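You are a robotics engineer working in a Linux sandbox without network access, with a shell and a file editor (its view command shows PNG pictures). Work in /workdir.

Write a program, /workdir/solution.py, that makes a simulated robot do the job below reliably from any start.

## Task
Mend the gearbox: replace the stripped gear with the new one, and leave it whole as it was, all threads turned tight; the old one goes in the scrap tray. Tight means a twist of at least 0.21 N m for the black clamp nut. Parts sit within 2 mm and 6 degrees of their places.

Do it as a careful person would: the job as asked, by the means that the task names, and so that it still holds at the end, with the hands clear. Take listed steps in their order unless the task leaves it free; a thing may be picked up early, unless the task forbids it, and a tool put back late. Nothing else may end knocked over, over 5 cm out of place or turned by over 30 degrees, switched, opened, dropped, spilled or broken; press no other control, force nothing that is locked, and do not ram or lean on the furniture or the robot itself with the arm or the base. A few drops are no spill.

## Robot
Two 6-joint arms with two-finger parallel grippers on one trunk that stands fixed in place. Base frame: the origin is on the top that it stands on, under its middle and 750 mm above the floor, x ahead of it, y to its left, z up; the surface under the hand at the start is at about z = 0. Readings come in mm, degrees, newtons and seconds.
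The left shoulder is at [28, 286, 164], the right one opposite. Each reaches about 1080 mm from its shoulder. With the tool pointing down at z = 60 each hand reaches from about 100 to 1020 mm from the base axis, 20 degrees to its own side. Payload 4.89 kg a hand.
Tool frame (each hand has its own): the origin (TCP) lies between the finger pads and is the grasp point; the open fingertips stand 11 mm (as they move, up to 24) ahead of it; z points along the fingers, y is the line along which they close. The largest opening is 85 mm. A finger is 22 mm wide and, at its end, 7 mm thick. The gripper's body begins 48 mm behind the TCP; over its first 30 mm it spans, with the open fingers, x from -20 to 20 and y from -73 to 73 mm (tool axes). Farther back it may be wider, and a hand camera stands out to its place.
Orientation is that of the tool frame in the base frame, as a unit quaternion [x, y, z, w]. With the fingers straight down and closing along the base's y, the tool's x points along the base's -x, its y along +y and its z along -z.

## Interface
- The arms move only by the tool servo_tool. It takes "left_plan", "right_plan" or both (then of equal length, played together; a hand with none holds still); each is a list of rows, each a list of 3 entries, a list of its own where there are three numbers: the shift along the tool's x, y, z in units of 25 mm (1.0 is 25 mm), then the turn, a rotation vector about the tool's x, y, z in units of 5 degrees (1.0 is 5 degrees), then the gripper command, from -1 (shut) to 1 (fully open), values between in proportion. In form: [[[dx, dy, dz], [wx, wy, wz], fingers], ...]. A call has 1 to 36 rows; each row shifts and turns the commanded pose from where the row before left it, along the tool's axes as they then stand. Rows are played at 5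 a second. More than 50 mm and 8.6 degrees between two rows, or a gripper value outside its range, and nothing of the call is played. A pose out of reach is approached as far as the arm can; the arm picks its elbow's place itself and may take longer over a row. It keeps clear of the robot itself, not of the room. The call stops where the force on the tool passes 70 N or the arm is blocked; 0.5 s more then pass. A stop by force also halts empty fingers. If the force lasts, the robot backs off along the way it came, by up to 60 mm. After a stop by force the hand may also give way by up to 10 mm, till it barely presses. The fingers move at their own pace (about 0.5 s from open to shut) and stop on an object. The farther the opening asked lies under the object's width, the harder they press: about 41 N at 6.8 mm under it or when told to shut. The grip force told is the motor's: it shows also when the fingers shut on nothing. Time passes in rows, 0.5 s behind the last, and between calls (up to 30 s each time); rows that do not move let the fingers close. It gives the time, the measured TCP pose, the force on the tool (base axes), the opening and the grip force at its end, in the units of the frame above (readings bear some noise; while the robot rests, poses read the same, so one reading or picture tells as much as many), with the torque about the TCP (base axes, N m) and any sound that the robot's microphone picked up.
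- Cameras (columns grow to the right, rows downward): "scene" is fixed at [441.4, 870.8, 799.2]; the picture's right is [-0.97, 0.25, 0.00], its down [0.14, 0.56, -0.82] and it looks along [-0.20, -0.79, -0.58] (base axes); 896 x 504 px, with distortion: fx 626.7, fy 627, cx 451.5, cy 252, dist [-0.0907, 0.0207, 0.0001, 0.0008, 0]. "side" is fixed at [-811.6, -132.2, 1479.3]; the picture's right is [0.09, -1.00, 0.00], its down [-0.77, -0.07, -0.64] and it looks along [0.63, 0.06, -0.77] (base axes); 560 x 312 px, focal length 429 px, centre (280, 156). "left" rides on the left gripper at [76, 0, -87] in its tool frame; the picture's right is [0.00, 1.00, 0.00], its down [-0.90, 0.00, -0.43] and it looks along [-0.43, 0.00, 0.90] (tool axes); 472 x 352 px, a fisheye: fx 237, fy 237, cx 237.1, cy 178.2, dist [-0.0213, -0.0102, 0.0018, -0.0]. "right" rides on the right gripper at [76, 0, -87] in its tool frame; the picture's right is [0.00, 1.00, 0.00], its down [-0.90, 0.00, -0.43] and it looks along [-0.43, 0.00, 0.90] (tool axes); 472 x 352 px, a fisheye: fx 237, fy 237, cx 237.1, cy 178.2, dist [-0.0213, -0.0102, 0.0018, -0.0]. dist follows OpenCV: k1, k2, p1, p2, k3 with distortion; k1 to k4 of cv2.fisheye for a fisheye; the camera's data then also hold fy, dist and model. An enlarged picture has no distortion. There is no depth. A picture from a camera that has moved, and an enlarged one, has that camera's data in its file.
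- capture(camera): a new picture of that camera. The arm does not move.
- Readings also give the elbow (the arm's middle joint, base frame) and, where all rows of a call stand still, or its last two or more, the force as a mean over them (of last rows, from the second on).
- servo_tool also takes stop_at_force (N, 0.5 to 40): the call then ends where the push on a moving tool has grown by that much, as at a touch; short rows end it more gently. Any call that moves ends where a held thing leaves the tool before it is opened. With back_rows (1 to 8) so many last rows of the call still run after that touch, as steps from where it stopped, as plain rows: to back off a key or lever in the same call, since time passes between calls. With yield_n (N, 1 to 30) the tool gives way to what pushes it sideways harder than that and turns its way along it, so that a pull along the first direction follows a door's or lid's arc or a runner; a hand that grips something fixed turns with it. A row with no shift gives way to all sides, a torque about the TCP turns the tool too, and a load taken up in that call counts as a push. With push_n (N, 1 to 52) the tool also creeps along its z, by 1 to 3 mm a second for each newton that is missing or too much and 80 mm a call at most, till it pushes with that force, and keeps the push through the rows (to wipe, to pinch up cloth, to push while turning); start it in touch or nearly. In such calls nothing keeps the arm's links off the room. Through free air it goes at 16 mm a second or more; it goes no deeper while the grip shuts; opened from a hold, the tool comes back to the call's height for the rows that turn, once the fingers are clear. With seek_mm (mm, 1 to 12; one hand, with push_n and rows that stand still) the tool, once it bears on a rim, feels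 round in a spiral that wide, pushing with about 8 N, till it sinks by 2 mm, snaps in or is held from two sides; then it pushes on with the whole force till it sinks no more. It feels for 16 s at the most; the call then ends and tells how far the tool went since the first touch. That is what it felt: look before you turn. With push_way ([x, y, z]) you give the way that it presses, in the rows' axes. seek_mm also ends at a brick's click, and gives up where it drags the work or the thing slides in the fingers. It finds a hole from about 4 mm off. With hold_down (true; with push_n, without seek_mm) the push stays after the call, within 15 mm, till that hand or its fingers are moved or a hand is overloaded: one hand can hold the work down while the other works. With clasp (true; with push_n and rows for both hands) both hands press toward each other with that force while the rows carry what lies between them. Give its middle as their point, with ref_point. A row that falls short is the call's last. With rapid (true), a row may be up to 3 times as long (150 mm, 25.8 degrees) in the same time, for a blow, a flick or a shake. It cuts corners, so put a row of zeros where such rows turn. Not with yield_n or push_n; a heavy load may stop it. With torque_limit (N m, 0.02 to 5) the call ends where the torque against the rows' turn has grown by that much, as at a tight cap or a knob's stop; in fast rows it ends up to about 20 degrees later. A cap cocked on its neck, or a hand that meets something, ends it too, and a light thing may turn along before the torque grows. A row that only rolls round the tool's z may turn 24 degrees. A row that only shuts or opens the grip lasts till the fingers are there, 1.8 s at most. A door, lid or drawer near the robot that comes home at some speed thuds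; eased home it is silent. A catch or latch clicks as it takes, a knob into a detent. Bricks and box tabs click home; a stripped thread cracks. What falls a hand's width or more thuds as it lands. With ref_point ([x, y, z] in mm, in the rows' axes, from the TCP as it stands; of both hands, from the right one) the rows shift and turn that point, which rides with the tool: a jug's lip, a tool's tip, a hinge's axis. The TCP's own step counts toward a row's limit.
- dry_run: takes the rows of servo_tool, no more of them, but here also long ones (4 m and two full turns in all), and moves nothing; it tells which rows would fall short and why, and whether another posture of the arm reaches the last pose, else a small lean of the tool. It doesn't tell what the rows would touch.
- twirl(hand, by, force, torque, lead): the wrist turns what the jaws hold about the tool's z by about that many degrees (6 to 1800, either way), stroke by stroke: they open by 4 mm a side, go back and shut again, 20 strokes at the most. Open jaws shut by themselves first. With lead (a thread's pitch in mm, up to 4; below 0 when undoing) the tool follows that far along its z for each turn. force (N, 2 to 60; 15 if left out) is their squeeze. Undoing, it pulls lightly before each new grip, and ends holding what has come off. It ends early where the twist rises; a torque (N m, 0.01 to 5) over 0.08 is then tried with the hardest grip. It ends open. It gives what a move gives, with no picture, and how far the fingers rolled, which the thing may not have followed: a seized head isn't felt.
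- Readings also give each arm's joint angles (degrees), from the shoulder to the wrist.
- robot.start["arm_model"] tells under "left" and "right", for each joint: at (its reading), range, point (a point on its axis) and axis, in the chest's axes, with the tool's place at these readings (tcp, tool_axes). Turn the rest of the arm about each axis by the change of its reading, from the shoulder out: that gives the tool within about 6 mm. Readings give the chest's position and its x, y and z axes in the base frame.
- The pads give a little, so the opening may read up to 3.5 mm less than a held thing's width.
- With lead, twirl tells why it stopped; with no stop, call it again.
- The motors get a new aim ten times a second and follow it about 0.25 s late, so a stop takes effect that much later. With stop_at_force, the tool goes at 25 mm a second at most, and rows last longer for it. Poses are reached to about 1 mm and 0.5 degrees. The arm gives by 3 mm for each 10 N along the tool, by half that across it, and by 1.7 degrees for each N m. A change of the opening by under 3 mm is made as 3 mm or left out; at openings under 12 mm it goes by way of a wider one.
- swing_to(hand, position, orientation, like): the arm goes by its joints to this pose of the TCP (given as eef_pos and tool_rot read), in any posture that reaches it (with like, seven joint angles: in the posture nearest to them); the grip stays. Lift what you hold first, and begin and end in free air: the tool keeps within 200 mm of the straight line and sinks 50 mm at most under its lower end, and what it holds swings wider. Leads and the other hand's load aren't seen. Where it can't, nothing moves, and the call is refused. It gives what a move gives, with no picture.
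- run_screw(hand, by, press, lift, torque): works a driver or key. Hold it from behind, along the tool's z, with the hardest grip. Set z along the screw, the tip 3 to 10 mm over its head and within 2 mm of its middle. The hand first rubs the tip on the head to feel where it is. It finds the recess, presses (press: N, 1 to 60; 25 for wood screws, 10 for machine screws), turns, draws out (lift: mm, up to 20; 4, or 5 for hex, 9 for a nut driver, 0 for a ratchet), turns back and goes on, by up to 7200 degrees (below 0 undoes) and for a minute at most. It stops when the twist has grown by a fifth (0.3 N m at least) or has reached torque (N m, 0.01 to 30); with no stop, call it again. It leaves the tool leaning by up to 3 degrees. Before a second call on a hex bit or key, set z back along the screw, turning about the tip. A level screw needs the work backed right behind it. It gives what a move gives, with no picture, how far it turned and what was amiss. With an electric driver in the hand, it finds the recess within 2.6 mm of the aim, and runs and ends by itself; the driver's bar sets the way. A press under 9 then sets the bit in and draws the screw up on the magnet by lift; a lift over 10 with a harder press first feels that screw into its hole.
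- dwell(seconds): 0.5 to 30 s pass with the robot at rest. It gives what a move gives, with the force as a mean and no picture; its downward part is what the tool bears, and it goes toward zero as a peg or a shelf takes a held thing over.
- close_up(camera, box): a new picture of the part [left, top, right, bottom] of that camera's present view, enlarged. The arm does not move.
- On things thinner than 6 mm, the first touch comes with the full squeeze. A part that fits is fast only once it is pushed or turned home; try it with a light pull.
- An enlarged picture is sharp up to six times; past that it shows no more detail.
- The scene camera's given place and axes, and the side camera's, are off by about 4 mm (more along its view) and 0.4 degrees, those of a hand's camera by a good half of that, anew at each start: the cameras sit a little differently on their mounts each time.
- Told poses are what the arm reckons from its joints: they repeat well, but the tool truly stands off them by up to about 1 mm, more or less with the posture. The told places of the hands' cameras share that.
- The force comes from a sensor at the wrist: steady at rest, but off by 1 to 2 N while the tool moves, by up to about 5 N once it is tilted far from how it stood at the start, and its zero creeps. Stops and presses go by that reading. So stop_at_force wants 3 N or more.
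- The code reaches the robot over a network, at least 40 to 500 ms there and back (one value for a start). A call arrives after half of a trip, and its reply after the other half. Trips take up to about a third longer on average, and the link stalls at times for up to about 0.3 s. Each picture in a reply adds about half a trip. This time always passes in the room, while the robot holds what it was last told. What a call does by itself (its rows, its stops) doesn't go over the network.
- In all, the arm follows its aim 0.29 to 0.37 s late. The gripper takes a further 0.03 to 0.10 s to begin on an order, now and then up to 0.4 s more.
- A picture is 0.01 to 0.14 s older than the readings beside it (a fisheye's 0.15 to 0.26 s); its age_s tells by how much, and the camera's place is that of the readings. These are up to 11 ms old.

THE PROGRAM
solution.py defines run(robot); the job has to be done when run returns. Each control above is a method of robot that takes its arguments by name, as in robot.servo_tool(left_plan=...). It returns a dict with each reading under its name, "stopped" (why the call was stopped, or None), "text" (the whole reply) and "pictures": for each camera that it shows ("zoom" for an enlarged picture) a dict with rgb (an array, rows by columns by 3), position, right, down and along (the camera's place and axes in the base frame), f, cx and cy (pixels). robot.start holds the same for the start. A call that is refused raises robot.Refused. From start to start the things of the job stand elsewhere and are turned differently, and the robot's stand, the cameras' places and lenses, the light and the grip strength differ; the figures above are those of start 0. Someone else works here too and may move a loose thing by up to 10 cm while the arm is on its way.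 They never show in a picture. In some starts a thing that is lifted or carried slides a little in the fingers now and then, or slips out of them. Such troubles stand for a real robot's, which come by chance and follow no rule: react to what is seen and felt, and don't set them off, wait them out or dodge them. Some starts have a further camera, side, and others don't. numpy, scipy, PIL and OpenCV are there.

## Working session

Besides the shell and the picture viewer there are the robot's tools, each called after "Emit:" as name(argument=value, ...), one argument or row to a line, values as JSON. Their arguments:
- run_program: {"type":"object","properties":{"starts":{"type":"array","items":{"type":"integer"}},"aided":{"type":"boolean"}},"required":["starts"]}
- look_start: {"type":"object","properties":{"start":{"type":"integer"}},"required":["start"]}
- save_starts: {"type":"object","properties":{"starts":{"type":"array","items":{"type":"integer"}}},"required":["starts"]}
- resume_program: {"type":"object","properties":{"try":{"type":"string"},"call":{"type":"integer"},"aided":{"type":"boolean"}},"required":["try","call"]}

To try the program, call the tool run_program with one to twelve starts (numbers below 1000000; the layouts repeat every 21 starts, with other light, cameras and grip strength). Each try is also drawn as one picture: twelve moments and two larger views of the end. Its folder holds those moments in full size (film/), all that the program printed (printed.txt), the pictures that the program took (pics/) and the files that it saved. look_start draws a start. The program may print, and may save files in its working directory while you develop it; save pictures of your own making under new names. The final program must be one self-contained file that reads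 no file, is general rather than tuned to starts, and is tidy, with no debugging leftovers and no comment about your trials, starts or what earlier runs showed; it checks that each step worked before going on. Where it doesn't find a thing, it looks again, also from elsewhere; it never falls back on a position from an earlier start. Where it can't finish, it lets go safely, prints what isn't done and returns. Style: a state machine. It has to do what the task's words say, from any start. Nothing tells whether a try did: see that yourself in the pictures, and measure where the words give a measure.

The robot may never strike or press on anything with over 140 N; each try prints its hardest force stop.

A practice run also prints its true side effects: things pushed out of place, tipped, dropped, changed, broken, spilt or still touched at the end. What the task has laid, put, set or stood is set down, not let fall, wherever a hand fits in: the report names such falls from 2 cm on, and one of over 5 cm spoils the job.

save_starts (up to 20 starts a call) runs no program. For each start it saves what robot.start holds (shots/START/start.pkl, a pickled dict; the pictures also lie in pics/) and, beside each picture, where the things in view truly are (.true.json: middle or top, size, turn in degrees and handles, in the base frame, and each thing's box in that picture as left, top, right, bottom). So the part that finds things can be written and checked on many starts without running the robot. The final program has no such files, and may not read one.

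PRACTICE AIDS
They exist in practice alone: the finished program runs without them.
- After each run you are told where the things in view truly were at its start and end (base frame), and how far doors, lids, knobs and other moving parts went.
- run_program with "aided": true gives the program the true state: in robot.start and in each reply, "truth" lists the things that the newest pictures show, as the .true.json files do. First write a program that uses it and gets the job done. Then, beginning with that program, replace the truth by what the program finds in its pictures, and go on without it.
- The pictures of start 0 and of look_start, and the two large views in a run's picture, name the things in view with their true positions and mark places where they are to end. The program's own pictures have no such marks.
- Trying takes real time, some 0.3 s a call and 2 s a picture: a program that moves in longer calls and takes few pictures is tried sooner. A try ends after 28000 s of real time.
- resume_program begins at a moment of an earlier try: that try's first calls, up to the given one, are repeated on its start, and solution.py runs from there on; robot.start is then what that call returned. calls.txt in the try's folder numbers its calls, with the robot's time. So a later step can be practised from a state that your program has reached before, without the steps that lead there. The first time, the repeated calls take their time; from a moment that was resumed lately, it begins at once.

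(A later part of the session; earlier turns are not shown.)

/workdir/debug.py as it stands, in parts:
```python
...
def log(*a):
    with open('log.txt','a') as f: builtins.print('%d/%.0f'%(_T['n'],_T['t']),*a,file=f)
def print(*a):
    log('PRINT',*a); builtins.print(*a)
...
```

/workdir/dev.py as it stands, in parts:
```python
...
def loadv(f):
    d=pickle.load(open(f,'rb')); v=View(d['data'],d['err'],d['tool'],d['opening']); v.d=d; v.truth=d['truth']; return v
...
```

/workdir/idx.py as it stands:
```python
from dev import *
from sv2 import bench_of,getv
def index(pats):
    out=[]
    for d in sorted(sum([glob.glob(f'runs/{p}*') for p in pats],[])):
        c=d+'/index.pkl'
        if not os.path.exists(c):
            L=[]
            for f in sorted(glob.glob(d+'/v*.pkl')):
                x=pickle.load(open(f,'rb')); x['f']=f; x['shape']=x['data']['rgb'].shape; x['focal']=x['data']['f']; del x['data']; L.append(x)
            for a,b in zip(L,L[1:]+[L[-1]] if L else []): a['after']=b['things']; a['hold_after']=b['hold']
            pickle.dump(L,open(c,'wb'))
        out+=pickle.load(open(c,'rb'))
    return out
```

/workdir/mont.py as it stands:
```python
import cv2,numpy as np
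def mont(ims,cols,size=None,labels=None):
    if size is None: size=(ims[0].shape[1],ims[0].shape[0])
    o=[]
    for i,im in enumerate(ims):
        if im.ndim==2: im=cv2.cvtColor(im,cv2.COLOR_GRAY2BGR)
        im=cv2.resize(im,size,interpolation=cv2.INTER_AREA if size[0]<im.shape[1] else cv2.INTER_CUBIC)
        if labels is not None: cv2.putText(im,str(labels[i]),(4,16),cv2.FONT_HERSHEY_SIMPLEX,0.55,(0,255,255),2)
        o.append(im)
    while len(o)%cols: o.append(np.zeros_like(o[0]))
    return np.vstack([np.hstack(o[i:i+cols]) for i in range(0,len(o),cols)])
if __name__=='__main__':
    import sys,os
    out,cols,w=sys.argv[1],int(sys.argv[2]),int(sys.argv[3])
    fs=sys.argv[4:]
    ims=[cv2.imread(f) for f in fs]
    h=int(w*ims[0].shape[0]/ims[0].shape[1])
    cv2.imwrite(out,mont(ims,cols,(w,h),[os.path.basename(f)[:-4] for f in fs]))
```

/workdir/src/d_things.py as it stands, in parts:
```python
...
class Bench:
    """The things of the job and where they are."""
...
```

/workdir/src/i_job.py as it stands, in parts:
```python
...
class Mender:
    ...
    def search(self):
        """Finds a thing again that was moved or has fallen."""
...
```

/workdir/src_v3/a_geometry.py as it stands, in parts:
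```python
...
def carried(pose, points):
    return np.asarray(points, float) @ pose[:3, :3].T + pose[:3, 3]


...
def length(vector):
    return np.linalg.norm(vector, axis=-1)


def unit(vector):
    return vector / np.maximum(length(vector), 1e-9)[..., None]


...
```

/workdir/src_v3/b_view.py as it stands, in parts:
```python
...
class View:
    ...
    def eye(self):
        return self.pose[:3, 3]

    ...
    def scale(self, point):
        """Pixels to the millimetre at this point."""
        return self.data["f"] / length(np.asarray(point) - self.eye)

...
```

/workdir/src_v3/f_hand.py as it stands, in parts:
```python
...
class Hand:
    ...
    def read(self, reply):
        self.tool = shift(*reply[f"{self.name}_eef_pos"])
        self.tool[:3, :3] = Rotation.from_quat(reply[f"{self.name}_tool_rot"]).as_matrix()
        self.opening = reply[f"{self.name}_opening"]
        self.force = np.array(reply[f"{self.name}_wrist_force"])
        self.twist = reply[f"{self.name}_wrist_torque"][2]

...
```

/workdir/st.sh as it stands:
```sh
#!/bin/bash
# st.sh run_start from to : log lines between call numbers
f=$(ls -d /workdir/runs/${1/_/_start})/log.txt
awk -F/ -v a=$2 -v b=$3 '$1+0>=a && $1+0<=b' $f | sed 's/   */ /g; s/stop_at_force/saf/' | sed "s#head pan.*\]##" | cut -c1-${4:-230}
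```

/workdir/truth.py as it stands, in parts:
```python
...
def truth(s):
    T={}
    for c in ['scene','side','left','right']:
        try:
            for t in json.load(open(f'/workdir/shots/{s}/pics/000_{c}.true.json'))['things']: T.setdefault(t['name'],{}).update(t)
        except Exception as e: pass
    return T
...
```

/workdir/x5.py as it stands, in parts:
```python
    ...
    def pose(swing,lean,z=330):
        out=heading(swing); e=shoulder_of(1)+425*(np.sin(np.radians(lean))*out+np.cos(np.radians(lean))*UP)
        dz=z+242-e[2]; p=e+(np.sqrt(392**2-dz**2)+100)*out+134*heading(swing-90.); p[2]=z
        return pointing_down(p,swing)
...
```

View /workdir/v/a.jpg

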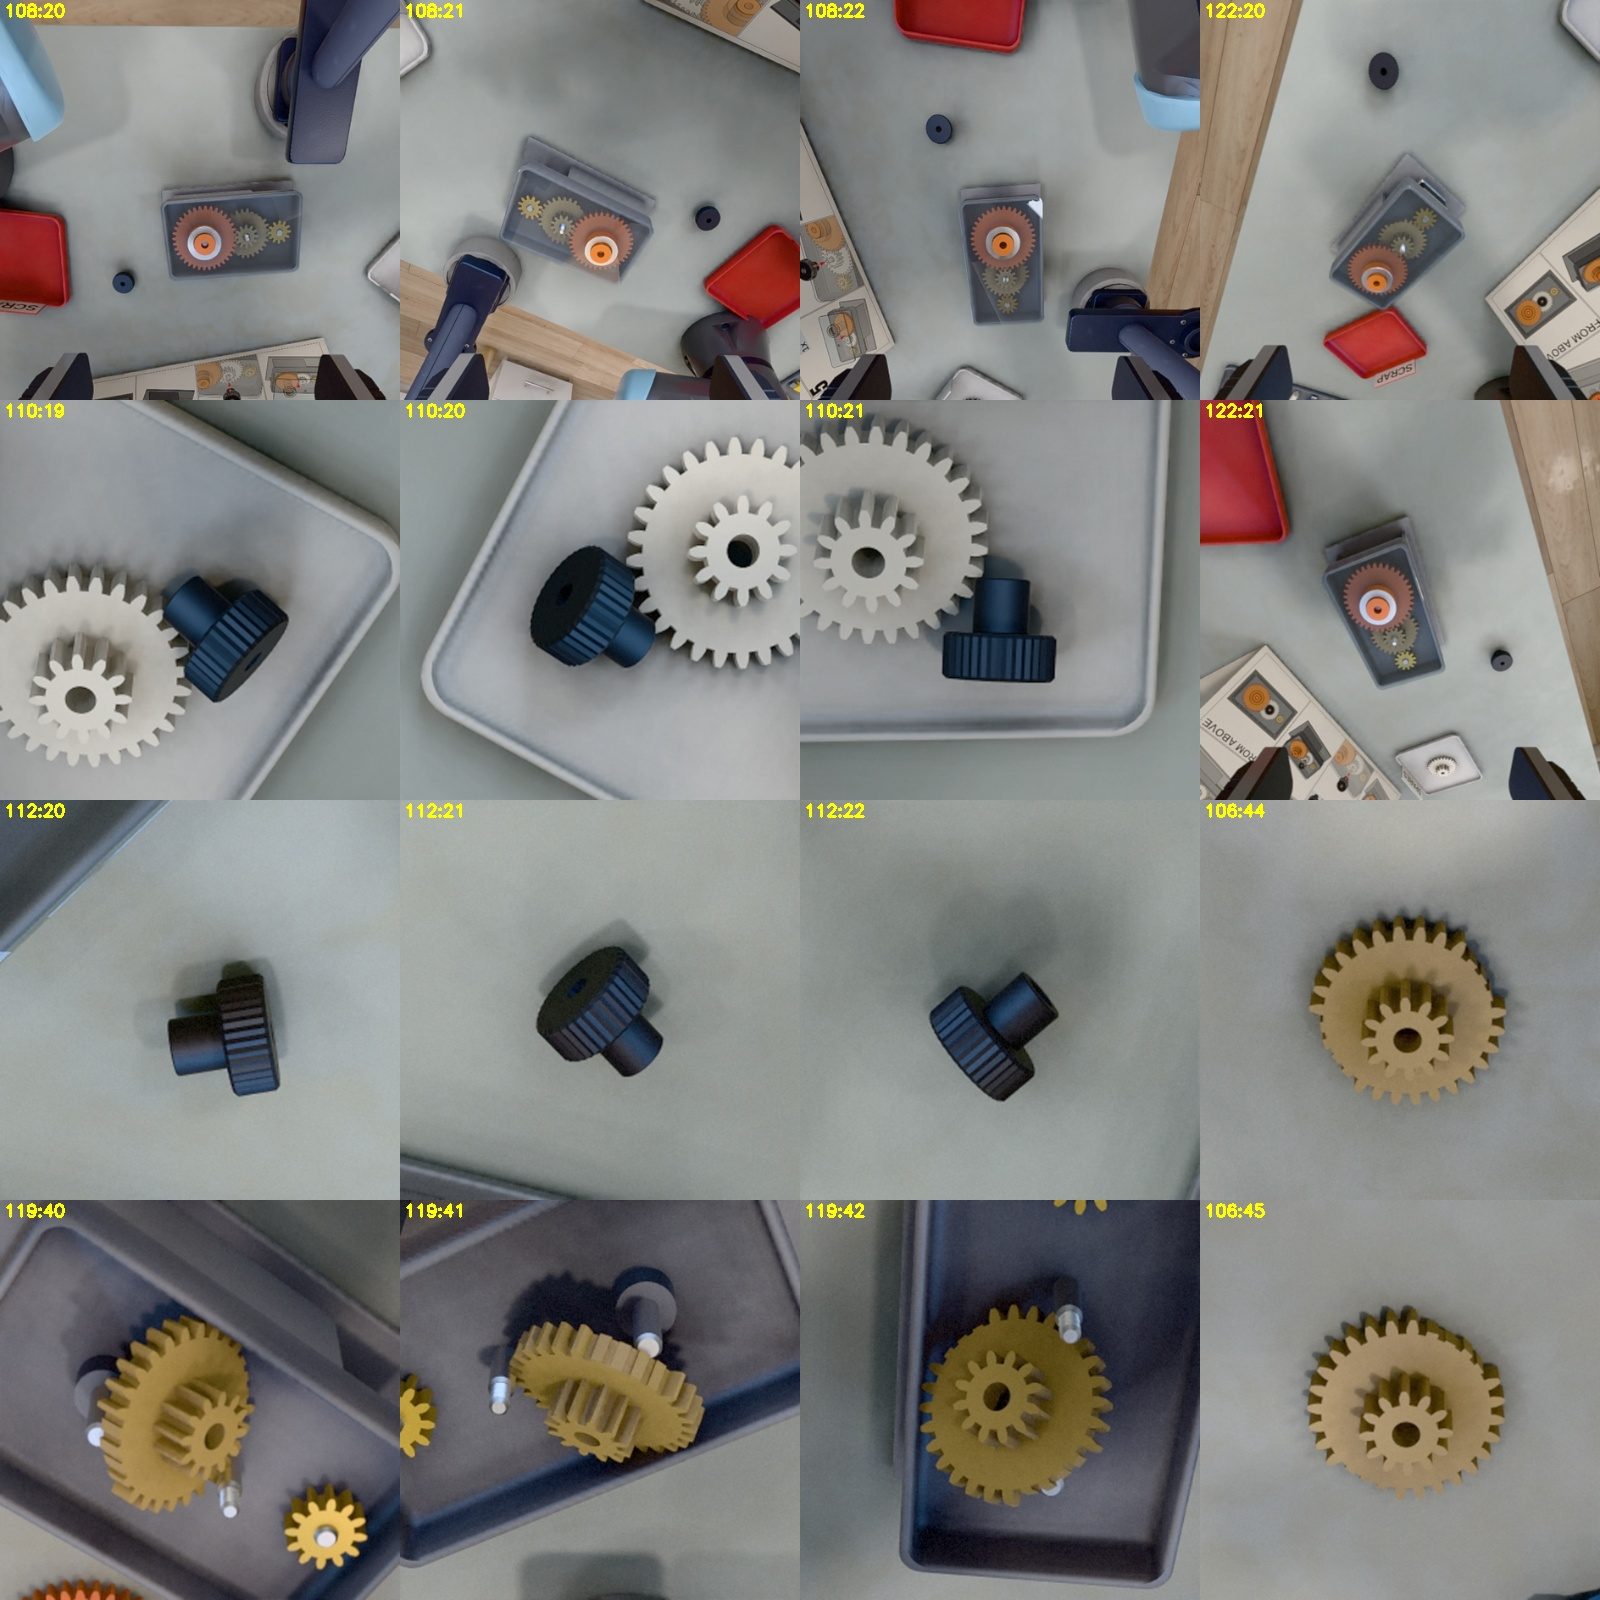

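```bash
cd /workdir && cat > drops.py <<'E'
from dev import *
import re
NM={'output gear':'orange output gear','cover':'clear gearbox cover','clamp nut':'black clamp nut'}
def sets(pat='runs/02[25-9]*'):
    out=[]
    for d in sorted(glob.glob(pat)):
        if not os.path.exists(d+'/log.txt'): continue
        for l in open(d+'/log.txt'):
            m=re.search(r'sightings (.*?) v(\d+) ',l)
            if not m: continue
            k=int(m.group(2)); fs=[d+'/v%03d.pkl'%i for i in (k-2,k-1,k)]; vs=[loadv(f) for f in fs]; name=m.group(1)
            t=[v.truth[NM.get(name,name)] for v in vs if NM.get(name,name) in v.truth]
            A=sum(np.eye(3)-np.outer(v.pose[:3,2],v.pose[:3,2]) for v in vs); c=np.linalg.solve(A,sum((np.eye(3)-np.outer(v.pose[:3,2],v.pose[:3,2]))@v.eye for v in vs))
            field=vs[0].rgb.shape[0]/vs[0].scale(c)/2
            if t: out.append(dict(id=d[5:8]+'_'+d[14:]+':%d'%k,fs=fs,name=name,t=t[-1],c=c,wide=field>150,field=field))
    return out
def bench_of(v):
    b=Bench()
    for t in [b.case,b.scrap,b.spares]+b.parts:
        t.pose,pl=v.d['things'][t.name]
        if pl: t.place=pl
    b.shafts.pose=b.case.pose
    return b
def perr(part,pose,t): return length(carried(pose,[part.middle,0,part.size[2]/2])-t['centre'])
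if __name__=='__main__':
    S=sets(); pickle.dump(S,open('drops.pkl','wb'))
    for s in S: print(s['id'],s['name'][:6],'W' if s['wide'] else 'c',round(s['field']),'off%.0f'%length(s['c']-s['t']['centre']),s['t']['centre'][2],s['t']['tilt'],end=' | ')
    print(S[-1]['t'])
E
python3 drops.py; sed -n 1,25p t19.py
```

```text
022_70:50 cover W 170 off187 8.0 0 | 022_70:53 cover c 80 off147 8.0 0 | 025_105:25 cover W 182 off125 101.0 19 | 025_105:28 cover c 86 off142 101.0 19 | 025_105:56 cover W 177 off157 51.0 35 | 025_105:59 cover c 82 off127 51.0 35 | 025_106:33 stripp W 178 off172 87.0 0 | 025_106:36 stripp c 45 off132 87.0 0 | 025_106:43 stripp W 182 off174 10.0 0 | 025_106:46 stripp c 45 off131 10.0 0 | 025_107:18 clamp  W 171 off150 93.0 180 | 025_107:21 clamp  c 35 off155 93.0 180 | 025_107:53 output W 173 off178 17.0 0 | 025_107:56 output c 48 off144 17.0 0 | 025_108:22 cover W 154 off134 84.0 0 | 025_108:25 cover c 72 off137 84.0 0 | 025_109:25 cover W 176 off145 46.0 30 | 025_109:28 cover c 82 off125 46.0 30 | 025_109:58 cover c 146 off220 8.0 0 | 025_109:61 cover c 69 off172 8.0 0 | 025_110:18 clamp  W 161 off245 17.0 62 | 025_110:21 clamp  c 33 off170 17.0 62 | 025_110:24 clamp  c 34 off219 17.0 62 | 025_110:27 clamp  W 167 off238 17.0 62 | 025_110:30 clamp  c 33 off165 17.0 62 | 025_110:33 clamp  c 35 off236 17.0 62 | 025_110:36 clamp  W 168 off238 17.0 62 | 025_110:39 clamp  c 33 off165 17.0 62 | 025_110:42 clamp  c 32 off235 17.0 62 | 025_110:45 clamp  W 162 off244 17.0 62 | 025_110:48 clamp  c 33 off170 17.0 62 | 025_110:51 clamp  c 30 off250 17.0 62 | 025_110:56 clamp  W 175 off250 17.0 62 | 025_110:59 clamp  c 38 off301 17.0 62 | 025_112:19 clamp  W 167 off193 15.0 90 | 025_112:22 clamp  c 37 off135 15.0 90 | 025_112:25 clamp  c 39 off197 15.0 90 | 025_112:28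 clamp  W 161 off198 15.0 90 | 025_112:31 clamp  c 37 off134 15.0 90 | 025_112:34 clamp  c 39 off193 15.0 90 | 025_112:37 clamp  W 166 off196 15.0 90 | 025_112:40 clamp  c 38 off138 15.0 90 | 025_112:43 clamp  c 39 off189 15.0 90 | 025_112:46 clamp  W 159 off198 15.0 90 | 025_112:49 clamp  c 38 off138 15.0 90 | 025_112:52 clamp  c 37 off192 15.0 90 | 025_112:55 clamp  c 145 off303 15.0 90 | 025_112:58 clamp  c 32 off299 15.0 90 | 025_112:61 clamp  c 35 off246 15.0 90 | 025_112:64 clamp  W 168 off233 15.0 90 | 025_112:67 clamp  c 38 off191 15.0 90 | 025_112:70 clamp  c 38 off140 15.0 90 | 025_112:73 clamp  W 177 off209 15.0 90 | 025_112:76 clamp  c 39 off131 15.0 90 | 025_112:79 clamp  c 39 off262 15.0 90 | 025_112:82 clamp  W 159 off297 15.0 90 | 025_112:85 clamp  c 38 off230 15.0 90 | 025_112:88 clamp  c 37 off291 15.0 90 | 025_112:91 clamp  W 155 off280 15.0 90 | 025_112:94 clamp  c 35 off333 15.0 90 | 025_112:97 clamp  c 38 off373 15.0 90 | 025_113:30 stripp W 178 off132 64.0 0 | 025_113:33 stripp c 44 off144 64.0 0 | 025_113:50 new ge W 159 off242 14.0 0 | 025_113:53 new ge c 42 off146 14.0 0 | 025_119:22 cover W 158 off215 12.0 5 | 025_119:25 cover c 82 off147 12.0 5 | 025_119:39 stripp W 162 off172 81.0 43 | 025_119:42 stripp c 44 off134 81.0 43 | 025_119:45 stripp c 45 off182 81.0 43 | 025_119:48 stripp W 163 off172 81.0 43 | 025_119:51 stripp c 44 off134 81.0 43 | 025_119:54 stripp c 45 off176 81.0 43 | 025_119:57 stripp W 162 off173 81.0 43 | 025_119:60 stripp c 43 off187 81.0 43 | 025_119:63 stripp c 45 off127 81.0 43 | 025_119:66 stripp W 166 off156 81.0 43 | 025_119:69 stripp c 44 off80 81.0 43 | 025_119:72 stripp c 44 off110 81.0 43 | 025_119:75 stripp c 138 off190 81.0 43 | 025_119:78 stripp c 44 off125 81.0 43 | 025_119:81 stripp c 44 off120 81.0 43 | 025_119:85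 stripp W 183 off262 81.0 43 | 025_119:88 stripp c 43 off353 81.0 43 | 025_119:91 stripp c 43 off307 81.0 43 | 025_119:94 stripp W 178 off136 81.0 43 | 025_119:97 stripp c 45 off132 81.0 43 | 025_119:100 stripp c 43 off176 81.0 43 | 025_119:103 stripp W 162 off232 81.0 43 | 025_119:106 stripp c 44 off149 81.0 43 | 025_121:22 cover W 174 off189 8.0 0 | 025_121:25 cover c 81 off150 8.0 0 | 025_121:57 cover W 179 off184 8.0 0 | 025_121:60 cover c 85 off137 8.0 0 | 025_122:22 cover W 161 off132 84.0 0 | 025_122:25 cover c 75 off87 84.0 0 | 025_122:28 cover c 78 off159 84.0 0 | 025_123:18 clamp  W 166 off124 93.0 0 | 025_123:21 clamp  c 35 off154 93.0 0 | 025_123:60 cover W 176 off192 8.0 0 | 025_123:63 cover c 76 off168 8.0 0 | 025_123:80 cover W 184 off316 6.0 172 | 025_123:83 cover c 61 off439 6.0 172 | 025_123:86 cover c 73 off382 6.0 172 | 025_123:89 cover W 166 off321 6.0 172 | 025_123:92 cover c 71 off341 6.0 172 | 025_123:95 cover c 77 off274 6.0 172 | 025_123:98 cover W 154 off232 6.0 172 | 025_123:101 cover c 81 off148 6.0 172 | 025_123:104 cover W 168 off233 6.0 172 | 025_123:107 cover c 84 off150 6.0 172 | 025_123:110 cover c 75 off207 6.0 172 | {'name': 'clear gearbox cover', 'centre': [367.0, -185.0, 6.0], 'size': [156.0, 92.0, 16.0], 'yaw': -61.0, 'tilt': 172, 'foot_top_z': [-12.0, 24.0]}
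from idx import *
def drops(pats):
    G={}
    for x in index(pats):
        if x['state']=='dropped': G.setdefault((x['f'][:-9],x['part']),[]).append(x['f'])
    return G
_N={'output gear':'orange output gear','cover':'clear gearbox cover','clamp nut':'black clamp nut'}
FAINT=float(os.environ.get('F',.03)); HP=float(os.environ.get('HP',1))
def haze(view,mm):
    e=edge_map(view.tone,.4,FAINT); k=mm*view.data['f']/330
    return ndimage.gaussian_filter(e,k)-HP*ndimage.gaussian_filter(e,3*k)
View.haze=haze
def full(p):
    if 'nut' in p.name: ex=[from_beside(circle(14.75,25)),from_beneath(circle(14.9,14.5)),from_beneath(circle(7.3,0)),from_beside(circle(7.3,0)),from_beneath(circle(4,0))]
    elif 'cover' in p.name: return np.vstack([circle(18.8,15.55),circle(12.2,16),from_beside(circle(19,4))])
    elif 'output' in p.name: ex=[from_beneath(teeth(36,0,5)),from_beneath(circle(4.1,0))]
    else: ex=[from_beneath(teeth(28,0,180/28)),from_beneath(circle(4.1,0))]
    return np.vstack([p.outline,*ex])
if __name__=='__main__':
  for (r,n),fs in drops(sys.argv[1:]).items():
    vs=[loadv(f) for f in fs[::2]]; b=bench_of(vs[0]); p=[p for p in b.parts if p.name==n][0]
    t=[v.truth[_N.get(n,n)] for v in vs if _N.get(n,n) in v.truth][0]
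    v=vs[0]; c=v.eye+v.pose[:3,2]*(30-v.eye[2])/v.pose[2,2]
    sk=full(p); sk=sk[::3 if len(sk)>400 else 1]
    t0=time.time(); F=hunt(vs,sk,c,140)
```

```bash
cd /workdir && python3 - <<'E'
s=open('drops.py').read()
s=s.replace("A=sum(np.eye(3)-np.outer(v.pose[:3,2],v.pose[:3,2]) for v in vs); c=np.linalg.solve(A,sum((np.eye(3)-np.outer(v.pose[:3,2],v.pose[:3,2]))@v.eye for v in vs))",
"rs=[v.pose[:3,:3]@unit(np.array([v.rgb.shape[1]/2-v.data['cx'],v.rgb.shape[0]/2-v.data['cy'],v.data['f']])) for v in vs]; M=[np.eye(3)-np.outer(r,r) for r in rs]; c=np.linalg.solve(sum(M),sum(m@v.eye for m,v in zip(M,vs)))").replace("wide=field>150","wide=field>120").replace("    for s in S: print(s['id']","    for s in S[:0]: print(s['id']")
open('drops.py','w').write(s)
E
python3 drops.py; ./st.sh 025_123 319 420 200 | grep -v "^[0-9/]* [lr] " | grep -v "loc v.* n\(187\|[0-9]*\) share.* d (.* [0-9.-]*[1-9][0-9.]*)" | head -40; grep -B4 "gearbox is not" runs/025_start109/log.txt | cut -c1-200
```

```text
{'name': 'clear gearbox cover', 'centre': [367.0, -185.0, 6.0], 'size': [156.0, 92.0, 16.0], 'yaw': -61.0, 'tilt': 172, 'foot_top_z': [-12.0, 24.0]}
321/707 loc v64 n261 share 0.58 (550.2 -217.4 4.0) y83.4 t0.0 d (0.0 -2.4 0.0) 0.6
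321/707 sight cover None (550.2 -217.4 4.0) y83.4 t0.0 err (0.5 -2.1 4.0) y1 truetilt 0
321/707 STATE take cover case right cpu509
321/707 plan right lean -15 w 38 (549.8 -220.3 34.6) y-96.6 t165.0 taker None
323/711 loc v65 n261 share 0.42 (549.9 -219.5 4.0) y83.7 t0.0 d (-0.3 -2.1 0.0) 0.4
323/711 sight cover None (549.9 -219.5 4.0) y83.7 t0.0 err (0.4 -4.3 4.0) y2 truetilt 0
324/714 settle (0.21 0.09 0.02) (-0.20 -0.04 0.44)
326/717 STATE lift cover case right cpu511
327/719 STATE aim cover case right cpu511
330/734 loc v66 n279 share 0.47 (173.5 2.4 0.0) y-83.7 t0.0 d (0.3 -4.1 0.0) -0.1
330/734 loc v66 n96 share 0.00 (165.9 59.3 54.2) y-83.9 t0.0 d (-1.5 1.2 0.0) 0.0
330/734 loc v66 n96 share 0.00 (165.9 59.3 54.2) y-97.8 t0.0 d (-1.5 1.2 0.0) -13.9
330/734 loc v66 n354 share 0.05 (172.8 19.1 54.3) y95.2 t0.0 d (0.9 0.9 0.0) -0.8
330/734 loc v66 n354 share 0.20 (171.7 19.8 54.3) y74.3 t0.0 d (-0.1 1.6 0.0) -21.7
330/734 loc v66 n375 share 0.02 (175.2 -28.9 65.0) y-174.3 t0.0 d (-1.8 0.3 0.0) -0.3
330/734 loc v66 n375 share 0.20 (177.1 -27.4 65.0) y-171.5 t0.0 d (0.2 1.9 0.0) 2.6
330/734 PRINT aim: the gearbox is not where it was expected
330/734 STATE recover cover case right cpu518
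330/734 STATE search cover case right cpu518
336/744 find gearbox True (174.3 7.8 0.0) y-84.2 t0.0 err (1.3 0.8 -7.0) y-0 truetilt 0
336/744 STATE aim cover case right cpu521
341/757 loc v69 n279 share 0.46 (173.8 2.6 0.0) y-83.8 t0.0 d (-0.5 -5.2 0.0) 0.4
341/757 loc v69 n96 share 0.00 (166.3 59.4 54.2) y-84.0 t0.0 d (-1.5 1.2 0.0) 0.0
341/757 loc v69 n96 share 0.00 (166.3 59.4 54.2) y-97.9 t0.0 d (-1.5 1.2 0.0) -13.9
341/757 loc v69 n354 share 0.23 (172.1 20.2 54.3) y73.6 t0.0 d (-0.1 1.8 0.0) -0.6
341/757 loc v69 n354 share 0.22 (172.0 19.8 54.3) y87.2 t0.0 d (-0.1 1.4 0.0) 13.0
341/757 loc v69 n375 share 0.03 (178.8 -28.2 65.0) y-173.8 t0.0 d (1.6 0.9 0.0) 0.3
341/757 loc v69 n375 share 0.19 (177.4 -27.3 65.0) y-171.3 t0.0 d (0.2 1.8 0.0) 2.8
341/757 PRINT aim: the gearbox is not where it was expected
341/757 STATE recover cover case right cpu522
341/757 STATE search cover case right cpu522
347/768 find gearbox True (174.1 7.7 0.0) y-84.2 t0.0 err (1.1 0.7 -7.0) y-0 truetilt 0
347/768 STATE aim cover case right cpu524
352/780 loc v72 n279 share 0.42 (173.8 2.6 0.0) y-84.0 t0.0 d (-0.3 -5.1 0.0) 0.2
352/780 loc v72 n96 share 0.00 (166.5 59.5 54.2) y-84.2 t0.0 d (-1.5 1.2 0.0) 0.0
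352/780 loc v72 n96 share 0.00 (166.5 59.5 54.2) y-98.1 t0.0 d (-1.5 1.2 0.0) -13.9
352/780 loc v72 n354 share 0.23 (171.7 20.2 54.3) y73.9 t0.0 d (-0.5 1.8 0.0) 0.6
352/780 loc v72 n354 share 0.21 (172.5 19.0 54.3) y63.9 t0.0 d (0.3 0.7 0.0) -9.4
352/780 loc v72 n375 share 0.02 (178.5 -28.2 65.0) y-174.5 t0.0 d (1.4 0.9 0.0) -0.1
352/780 loc v72 n375 share 0.17 (177.3 -27.1 65.0) y-171.1 t0.0 d (0.3 2.0 0.0) 3.2
353/725       loc v64 n354 share 0.06 (167.9 29.1 54.3) y51.1 t0.0 d (-1.1 0.3 0.0) 0.0
353/725       loc v64 n354 share 0.22 (167.8 29.3 54.3) y82.9 t0.0 d (-1.2 0.4 0.0) 31.9
353/725       loc v64 n375 share 0.06 (206.9 -3.4 65.0) y-38.3 t0.0 d (0.5 -2.2 0.0) 0.1
353/725       loc v64 n375 share 0.16 (206.1 -0.4 65.0) y-33.8 t0.0 d (-0.3 0.8 0.0) 4.6
353/725 PRINT aim: the gearbox is not where it was expected
```

```bash
cd /workdir && wc -l src/*.py && cat src/a_geometry.py src/b_view.py src/c_edges.py
```

```text
   86 src/a_geometry.py
   82 src/b_view.py
  253 src/c_edges.py
  268 src/d_things.py
   69 src/e_arm.py
  207 src/f_hand.py
  196 src/g_plan.py
  280 src/h_eyes.py
  502 src/i_job.py
 1943 total
"""Mends the gearbox: takes it apart, swaps the stripped gear for the new one and builds it up again.

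Lengths are in mm and angles in degrees. Poses are 4 x 4 matrices in the base frame unless their name says
otherwise; a part's own frame has its origin where its axis meets its underside.
"""
import itertools
from dataclasses import dataclass

import cv2
import numpy as np
from scipy import fft, ndimage
from scipy.spatial.transform import Rotation

UP = np.array([0.0, 0.0, 1.0])


# ---------------------------------------------------------------------------------------------- geometry

def shift(x=0.0, y=0.0, z=0.0):
    pose = np.eye(4)
    pose[:3, 3] = x, y, z
    return pose


def turn(x=0.0, y=0.0, z=0.0):
    pose = np.eye(4)
    pose[:3, :3] = cv2.Rodrigues(np.radians(np.array([x, y, z], float)))[0]
    return pose


def tipping(start, end):
    """The least turn that takes one direction to another."""
    across = np.cross(start, end) + [1e-8, 0, 0]
    return turn(*unit(across) * np.degrees(np.arctan2(length(across), start @ end)))


def upright(point, yaw=0.0):
    return shift(*point) @ turn(z=yaw)


def inverse(pose):
    return np.linalg.inv(pose)


def carried(pose, points):
    return np.asarray(points, float) @ pose[:3, :3].T + pose[:3, 3]


def turn_of(pose):
    return Rotation.from_matrix(pose[:3, :3]).as_rotvec(degrees=True)


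def bearing(vector):
    return float(np.degrees(np.arctan2(vector[1], vector[0])))


def heading(angle):
    angle = np.radians(angle)
    return np.stack([np.cos(angle), np.sin(angle), np.zeros_like(angle)], -1)


def yaw_of(pose):
    return bearing(pose[:3, 0])


def tilt_of(pose):
    return float(np.degrees(np.arccos(np.clip(pose[2, 2], -1, 1))))


def wrap(angle, period=360.0):
    return (angle + period / 2) % period - period / 2


def length(vector):
    return np.linalg.norm(vector, axis=-1)


def unit(vector):
    return vector / np.maximum(length(vector), 1e-9)[..., None]


def apart(a, b):
    """The level distance between two poses."""
    return float(length(a[:2, 3] - b[:2, 3]))


# ---------------------------------------------------------------------------------------------- pictures

def fingertip(opening):
    """How far the fingertips stand ahead of the TCP at this opening."""
    return float(np.interp(opening, [0, 28, 36, 50, 68, 85], [24.0, 23.7, 22.8, 20.7, 16.8, 11.0]))


class View:
    """A hand camera's picture, with the poses of the camera and of its hand."""

    def __init__(self, data, mount_error, tool, opening):
        self.data = data
        self.rgb = data["rgb"]
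        self.told = shift(*data["position"])
        axes = np.column_stack([data["right"], data["down"], data["along"]])
        self.told[:3, :3] = Rotation.from_matrix(axes).as_matrix()
        self.pose = self.told @ mount_error
        self.tool, self.opening = tool, opening
        self.screens = []
        self.tone = cv2.GaussianBlur(np.log(self.rgb.astype(np.float32) + 25), (0, 0), 0.8)

    @property
    def eye(self):
        return self.pose[:3, 3]

    def pixels(self, local):
        """Where points, given in the camera's frame, lie in the picture."""
        flat, depth = local[..., :2], local[..., 2:]
        if self.data.get("model") == "fisheye":
            off_axis = np.maximum(length(flat), 1e-9)[..., None]
            angle = np.minimum(np.arctan2(off_axis, depth), 1.5)
            flat = flat / off_axis * angle * np.polyval([*self.data["dist"][::-1], 1], angle ** 2)
        else:
            flat = flat / np.maximum(depth, 1.0)
        focal = [self.data["f"], self.data.get("fy", self.data["f"])]
        return flat * focal + [self.data["cx"] - 0.5, self.data["cy"] - 0.5]

    def project(self, points):
        return self.pixels(carried(inverse(self.pose), points))

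    def scale(self, point):
        """Pixels to the millimetre at this point."""
        return self.data["f"] / length(np.asarray(point) - self.eye)

    def sees(self, points):
        """Which points lie in the picture, hidden neither by the gripper nor by a disc listed in screens."""
        local = carried(inverse(self.pose), points)
        spot = self.pixels(local)
        seen = ((spot > 3) & (spot < np.array(self.rgb.shape[1::-1]) - 4)).all(-1)
        seen &= local[..., 2] > 0.53 * length(local)
        to_tool = inverse(self.tool)
        tip = fingertip(self.opening)
        for x, reach, thickness in ((11, tip + 1, 11), (0, tip + 1, 11), (-11, tip + 1, 11), (8, tip - 22, 30),
                                    (-8, tip - 22, 30), (18, tip - 38, 50), (-18, tip - 38, 50)):
            before, hit = self._crossing(to_tool, points, 0, x)
            side = np.abs(hit[..., 1]) - self.opening / 2
            finger = (side > -1) & (side < thickness) & (hit[..., 2] < reach)
            seen &= ~(before & (finger | (hit[..., 2] < -42)))
        for pose, radius in self.screens:
            before, hit = self._crossing(inverse(pose), points, 2, 0)
            seen &= ~(before & (length(hit) < radius))
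        return seen

    def _crossing(self, to_frame, points, axis, level):
        """Where the rays to points cross a coordinate plane of a frame, and whether they do so on their way."""
        eye = carried(to_frame, self.eye)
        ray = carried(to_frame, points) - eye
        share = (level - eye[axis]) / np.where(np.abs(ray[..., axis]) < 1e-6, 1e-6, ray[..., axis])
        return (share > 0) & (share < 0.997), eye + ray * share[..., None]

    def sample(self, image, points):
        spot = self.project(points).astype(np.float32)
        return cv2.remap(image, spot[..., 0], spot[..., 1], cv2.INTER_LINEAR, borderMode=cv2.BORDER_REPLICATE)


def grid(centre, half, step):
    """A level grid of points that reaches half (one length, or one each for x and y) from its centre."""
    counts = np.round(np.broadcast_to(half, 2) / step)
    x, y = np.meshgrid(*(np.arange(-count, count + 1) * step for count in counts), indexing="ij")
    return np.dstack([x, y, np.zeros_like(x)]) + centre


# ---------------------------------------------------------------------------------------------- outlines
# An outline is an array of edge points, each given by three vectors: its place, the way in which the edge runs,
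# and the side from which it shows.

BACKLASH, ADDENDUM, DEDENDUM = 0.11, 1.74, 2.48


def edges(points, tangents, sides=UP):
    return np.stack(np.broadcast_arrays(points, tangents, sides), 1)


def from_beside(outline):
    return edges(outline[:, 0], outline[:, 1], np.cross(outline[:, 1], UP))


def from_beneath(outline):
    return edges(outline[:, 0], outline[:, 1], -UP)


def placed(pose, outline):
    return outline @ pose[:3, :3].T + np.outer([1, 0, 0], pose[:3, 3])


def circle(radius, z, x=0.0):
    outward = heading(np.linspace(0, 360, int(24 + 2.5 * radius), endpoint=False))
    return edges(outward * radius + [x, 0, z], np.cross(UP, outward))


def teeth(count, z, phase=0.0):
    """The face of an involute gear of module 2, whose pitch radius equals its count; a tooth points along phase."""
    def involute(radius):
        pressure = np.arccos(np.minimum(1, count * np.cos(np.radians(20)) / radius))
        return np.tan(pressure) - pressure

    def flank(radius, side):
        half = (np.pi / 2 - BACKLASH) / count + involute(count) - involute(radius)
        return radius * heading(side * np.degrees(half))

    points = [(count + ADDENDUM) * heading(0), (count - DEDENDUM) * heading(180 / count)]
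    tangents = [heading(90), heading(90 + 180 / count)]
    for radius, side in itertools.product(count + np.array([-1.6, -0.3, 0.9]), (1, -1)):
        points.append(flank(radius, side))
        tangents.append(side * unit(points[-1] - flank(radius + 0.05, side)))
    tooth = edges(points, tangents)
    return np.vstack([placed(upright(z * UP, phase + 360 * k / count), tooth) for k in range(count)])


def rectangle(long, wide, z, x=0.0, corner=12.0, spacing=3.0):
    """The straight sides of a rectangle with round corners."""
    sides = []
    for angle, reach, span in ((0, long, wide), (90, wide, long), (180, long, wide), (270, wide, long)):
        along = np.arange(corner - span / 2, span / 2 - corner + 0.1, spacing)
        sides.append(placed(upright([x, 0, 0], angle), edges([[reach / 2, y, z] for y in along], heading(90))))
    return np.vstack(sides)


def nudge(step):
    return shift(*step[:3]) @ turn(*step[3:])


def facing(eye, outline):
    return (unit(eye - outline[:, 0]) * outline[:, 2]).sum(1) > 0.05


def visible(view, outline, pose):
    there = placed(pose, outline)
    return outline[view.sees(there[:, 0]) & facing(view.eye, there)]


def edge_frames(view, outline):
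    """Where an outline's points lie in a picture, and the directions across its edge there."""
    spots = view.project(outline[:, 0])
    along = unit(view.project(outline[:, 0] + 0.2 * outline[:, 1]) - spots)
    return spots, along[:, ::-1] * [1, -1]


def find_edges(view, spots, across, reach):
    """For each spot the offset in pixels of the likeliest edge within reach, and that edge's strength."""
    steps = np.arange(-np.ceil(reach) - 1.5, np.ceil(reach) + 1.6, 0.5)
    line = (spots[:, None] + steps[None, :, None] * across[:, None]).astype(np.float32)
    profile = sum(cv2.remap(view.tone, *np.moveaxis(line + np.float32(k * across[:, None, ::-1] * [1, -1]), -1, 0),
                            cv2.INTER_CUBIC, borderMode=cv2.BORDER_REPLICATE) for k in (-1, 0, 1)) / 3
    slope = length(profile[:, 2:] - profile[:, :-2])
    before, here, after, steps = slope[:, :-2], slope[:, 1:-1], slope[:, 2:], steps[2:-2]
    merit = np.sqrt(here) * ((here >= before) & (here > after)) * np.exp(-(steps / reach) ** 2)
    pick = np.arange(len(spots)), merit.argmax(1)
    bend = np.minimum(before[pick] - 2 * here[pick] + after[pick], -1e-6)
    offset = steps[pick[1]] + np.clip(0.25 * (before[pick] - after[pick]) / bend, -0.25, 0.25)
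    return offset, here[pick] * (merit[pick] > 0)


def match(view, outline, pose, reach):
    """Pairs the visible points of a part's outline with edges: gives points, edge spots, directions, weights."""
    outline = visible(view, outline, pose)
    if len(outline) < 6:
        return None
    spots, across = edge_frames(view, placed(pose, outline))
    scale = view.scale(carried(pose, outline[:, 0].mean(0)))
    offset, strength = find_edges(view, spots, across, max(2.0, reach * scale))
    weight = strength ** 2 / (strength ** 2 + 0.035 ** 2)
    return outline[:, 0], spots + across * offset[:, None], across, weight, scale


def fit(views, outline, pose, leeway, reaches=(1.5, 0.8, 0.5, 0.4), mount_leeway=None):
    """Moves a pose until the outline lies on the views' edges.

    leeway tells how far each of the pose's six values may be off, in its own frame. With mount_leeway the
    error of the camera's mount is fitted too, and given as well.
    """
    spread = np.array([*leeway, *(mount_leeway or [0] * 6)], float)
    free = np.flatnonzero(spread)
    step = np.zeros(12)
    cameras = [view.pose for view in views]

    def misses(step, pairs):
        part, mount = pose @ nudge(step[:6]), nudge(step[6:])
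        return np.concatenate([((view.pixels(carried(inverse(camera @ mount) @ part, points)) - found) * across).sum(1)
                               for view, camera, (points, found, across, _, _) in pairs])

    for reach in reaches:
        pairs = [(view, camera, match(view, outline, pose @ nudge(step[:6]), reach))
                 for view, camera in zip(views, cameras)]
        pairs = [pair for pair in pairs if pair[2]]
        if not pairs:
            break
        trust = np.concatenate([pair[2][3] for pair in pairs])
        slack = np.concatenate([np.full(len(pair[2][3]), max(0.5, 0.35 * reach * pair[2][4])) for pair in pairs])
        miss = misses(step, pairs)
        slopes = np.column_stack([(misses(step + 0.01 * np.eye(12)[k], pairs) - miss) / 0.01 for k in free])
        change = np.zeros(len(free))
        for _ in range(6):
            weighted = slopes.T * trust / (slack ** 2 + (miss + slopes @ change) ** 2) / 3
            change = -np.linalg.solve(weighted @ slopes + np.diag(spread[free] ** -2),
                                      weighted @ miss + step[free] / spread[free] ** 2)
        step[free] += change
        for view, camera in zip(views, cameras):
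            view.pose = camera @ nudge(step[6:])
    fitted = pose @ nudge(step[:6])
    return (fitted, nudge(step[6:])) if mount_leeway else fitted


def edge_map(tone, blur, faint):
    """A picture's edges as complex numbers: the size tells how clear, the angle twice the way they run."""
    tone = cv2.GaussianBlur(tone, (0, 0), blur)
    slope = (cv2.Sobel(tone, -1, 0, 1) - 1j * cv2.Sobel(tone, -1, 1, 0)) / 8
    strongest = cv2.dilate((np.abs(slope) ** 2).sum(2), np.ones((3, 3)))
    return (slope ** 2).sum(2) / (strongest + faint ** 2)


def agreement(view, outline, pose):
    """How well an outline lies on a picture's edges: about 0 where it is not, 0.5 to 0.8 where it is."""
    shown = placed(pose, visible(view, outline, pose))
    if len(shown) < 6:
        return 0.0
    spots, across = edge_frames(view, shown)
    found = edge_map(view.tone, max(0.9, 0.2 * view.scale(shown[:, 0].mean(0))), 0.004)
    found = ndimage.map_coordinates(found, spots.T[::-1], order=1)
    wanted = -(across @ [1, 1j]) ** 2
    return float((found.conj() * (wanted - wanted.mean())).real.sum() / max(len(shown), 0.15 * len(outline)))


def edge_field(views, points, step):
    """The views' edges on a plane grid, with angles that count from its first axis to its second."""
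    total, count = 0, 0
    for view in views:
        cell = step * view.scale(points.mean((0, 1)))
        tone = view.sample(cv2.GaussianBlur(view.tone, (0, 0), max(0.3, 0.5 * cell)), points)
        seen = cv2.resize(view.sees(points[::4, ::4]).astype(np.float32), points.shape[1::-1])
        total, count = total - seen * edge_map(tone, 0.7, 0.025).conj(), count + seen
    return total / np.maximum(count, min(len(views), 1.5))


def search(views, outline, guess, half, step, yaws, most=1):
    """Slides and turns an outline in the plane of a guessed pose; gives the best places as (score, pose)."""
    shapes = [placed(turn(z=yaw), outline) for yaw in yaws]
    shapes = [shape[facing(views[0].eye, placed(guess, shape))] for shape in shapes]
    margin = int(length(outline[:, 0, :2]).max() / step) + 2
    points = grid(0, np.add(half, margin * step), step)
    size = [fft.next_fast_len(n) for n in points.shape[:2]]
    layer = 2 * step
    levels = np.unique(np.round(np.vstack(shapes)[:, 0, 2] / layer))
    fields = [fft.fft2(edge_field(views, carried(guess, points + level * layer * UP), step), size) for level in levels]
    inside = np.s_[margin:points.shape[0] - margin, margin:points.shape[1] - margin]
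    best, best_yaw = np.full(points[inside].shape[:2], -1.0), np.zeros(points[inside].shape[:2])
    for yaw, shape in zip(yaws, shapes):
        spectrum = np.zeros(size, np.complex64)
        for level, level_field in zip(levels, fields):
            spots, tangents, _ = shape[np.round(shape[:, 0, 2] / layer) == level, :, :2].transpose(1, 2, 0)
            stamp = np.zeros(size, np.complex64)
            np.add.at(stamp, tuple(np.round(spots / step).astype(int)), (tangents[0] + 1j * tangents[1]) ** 2)
            spectrum += level_field * fft.fft2(stamp).conj()
        score = fft.ifft2(spectrum).real[inside] / max(len(shape), 1)
        best_yaw[score > best] = yaw
        best = np.maximum(best, score)
    return [(best[peak], guess @ upright(points[inside][peak], best_yaw[peak])) for peak in peaks(best, margin, most)]


def peaks(scores, spacing, most):
    """Where the highest local maxima lie."""
    found = np.argwhere(scores == ndimage.maximum_filter(scores, spacing))
    return sorted(map(tuple, found), key=lambda peak: -scores[peak])[:most]


def directions(count, lowest=-1.0):
    """Directions spread evenly from straight up to a lowest upward part."""
    z = np.linspace(1, lowest, count)[:, None]
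    return np.sqrt(1 - z ** 2) * heading(137.508 * np.arange(count)) + z * UP


def rim_clues(view, cells, ways, toothed):
    """For each way and cell, how much a picture suggests a rim there. Teeth show as edges that run all ways."""
    def spread(image, mm):
        return ndimage.gaussian_filter(image, mm * scale)

    scale, spots = view.scale(cells.mean((0, 1, 2))), view.project(cells)
    found = edge_map(view.tone, 0.3 * scale, 0.025 / scale)
    common = spread(found, 1.7)
    clues = spread(np.abs(found), 1.7) - np.abs(common) if toothed else common / (np.abs(common) + 0.2)
    clues = ndimage.map_coordinates(clues - spread(clues, 6), np.moveaxis(spots, -1, 0)[::-1], order=1)
    if toothed:
        return clues
    slopes = np.stack([(view.project(cells + axis) - spots) @ [1, 1j] for axis in np.eye(3)], -1) / scale
    shadows = ((slopes @ way) ** 2 for way in ways)
    return np.array([np.float32((clues.conj() * shadow).real / np.maximum(np.abs(shadow), 0.5)) for shadow in shadows])


def hunt(views, rims, toothed, centre, half, step):
    """Searches a box over the table for a part's round rims at any tilt; gives its likeliest poses."""
    margin = int(length(rims[:, 0]).max() / step) + 1
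    ticks = [middle + step * np.arange(-reach // step - margin, reach // step + margin + 1)
             for middle, reach in zip(centre, half)]
    cells = np.stack(np.meshgrid(*ticks, indexing="ij"), -1)
    ways = directions(1 if toothed else 40, 0.0)
    clues = np.zeros((len(ways), *cells.shape[:3]), np.float32)
    for view in views:
        clues += rim_clues(view, cells, ways, toothed)
    clues[..., ticks[2] < -1.5 * step] = -1
    inside = cells[(slice(margin, -margin),) * 3]
    found = []
    for axes in np.split(directions(120), 6):
        scores = np.zeros((len(axes), *inside.shape[:3]), np.float32)
        for score, axis in zip(scores, axes):
            shape = placed(tipping(UP, axis), rims)
            shown = sum(facing(view.eye - centre, shape) for view in views) > len(views) / 3
            for point, tangent, _ in shape[shown]:
                corner = np.round(point / step).astype(int) + margin
                score += clues[np.abs(ways @ tangent).argmax()][tuple(map(slice, corner, corner + score.shape))]
            score /= np.sqrt(max(shown.sum(), 1))
        found += [shift(*inside[peak]) @ tipping(UP, axes[scores[(..., *peak)].argmax()])
                  for peak in peaks(scores.max(0), 7, 5)]
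    return found
```

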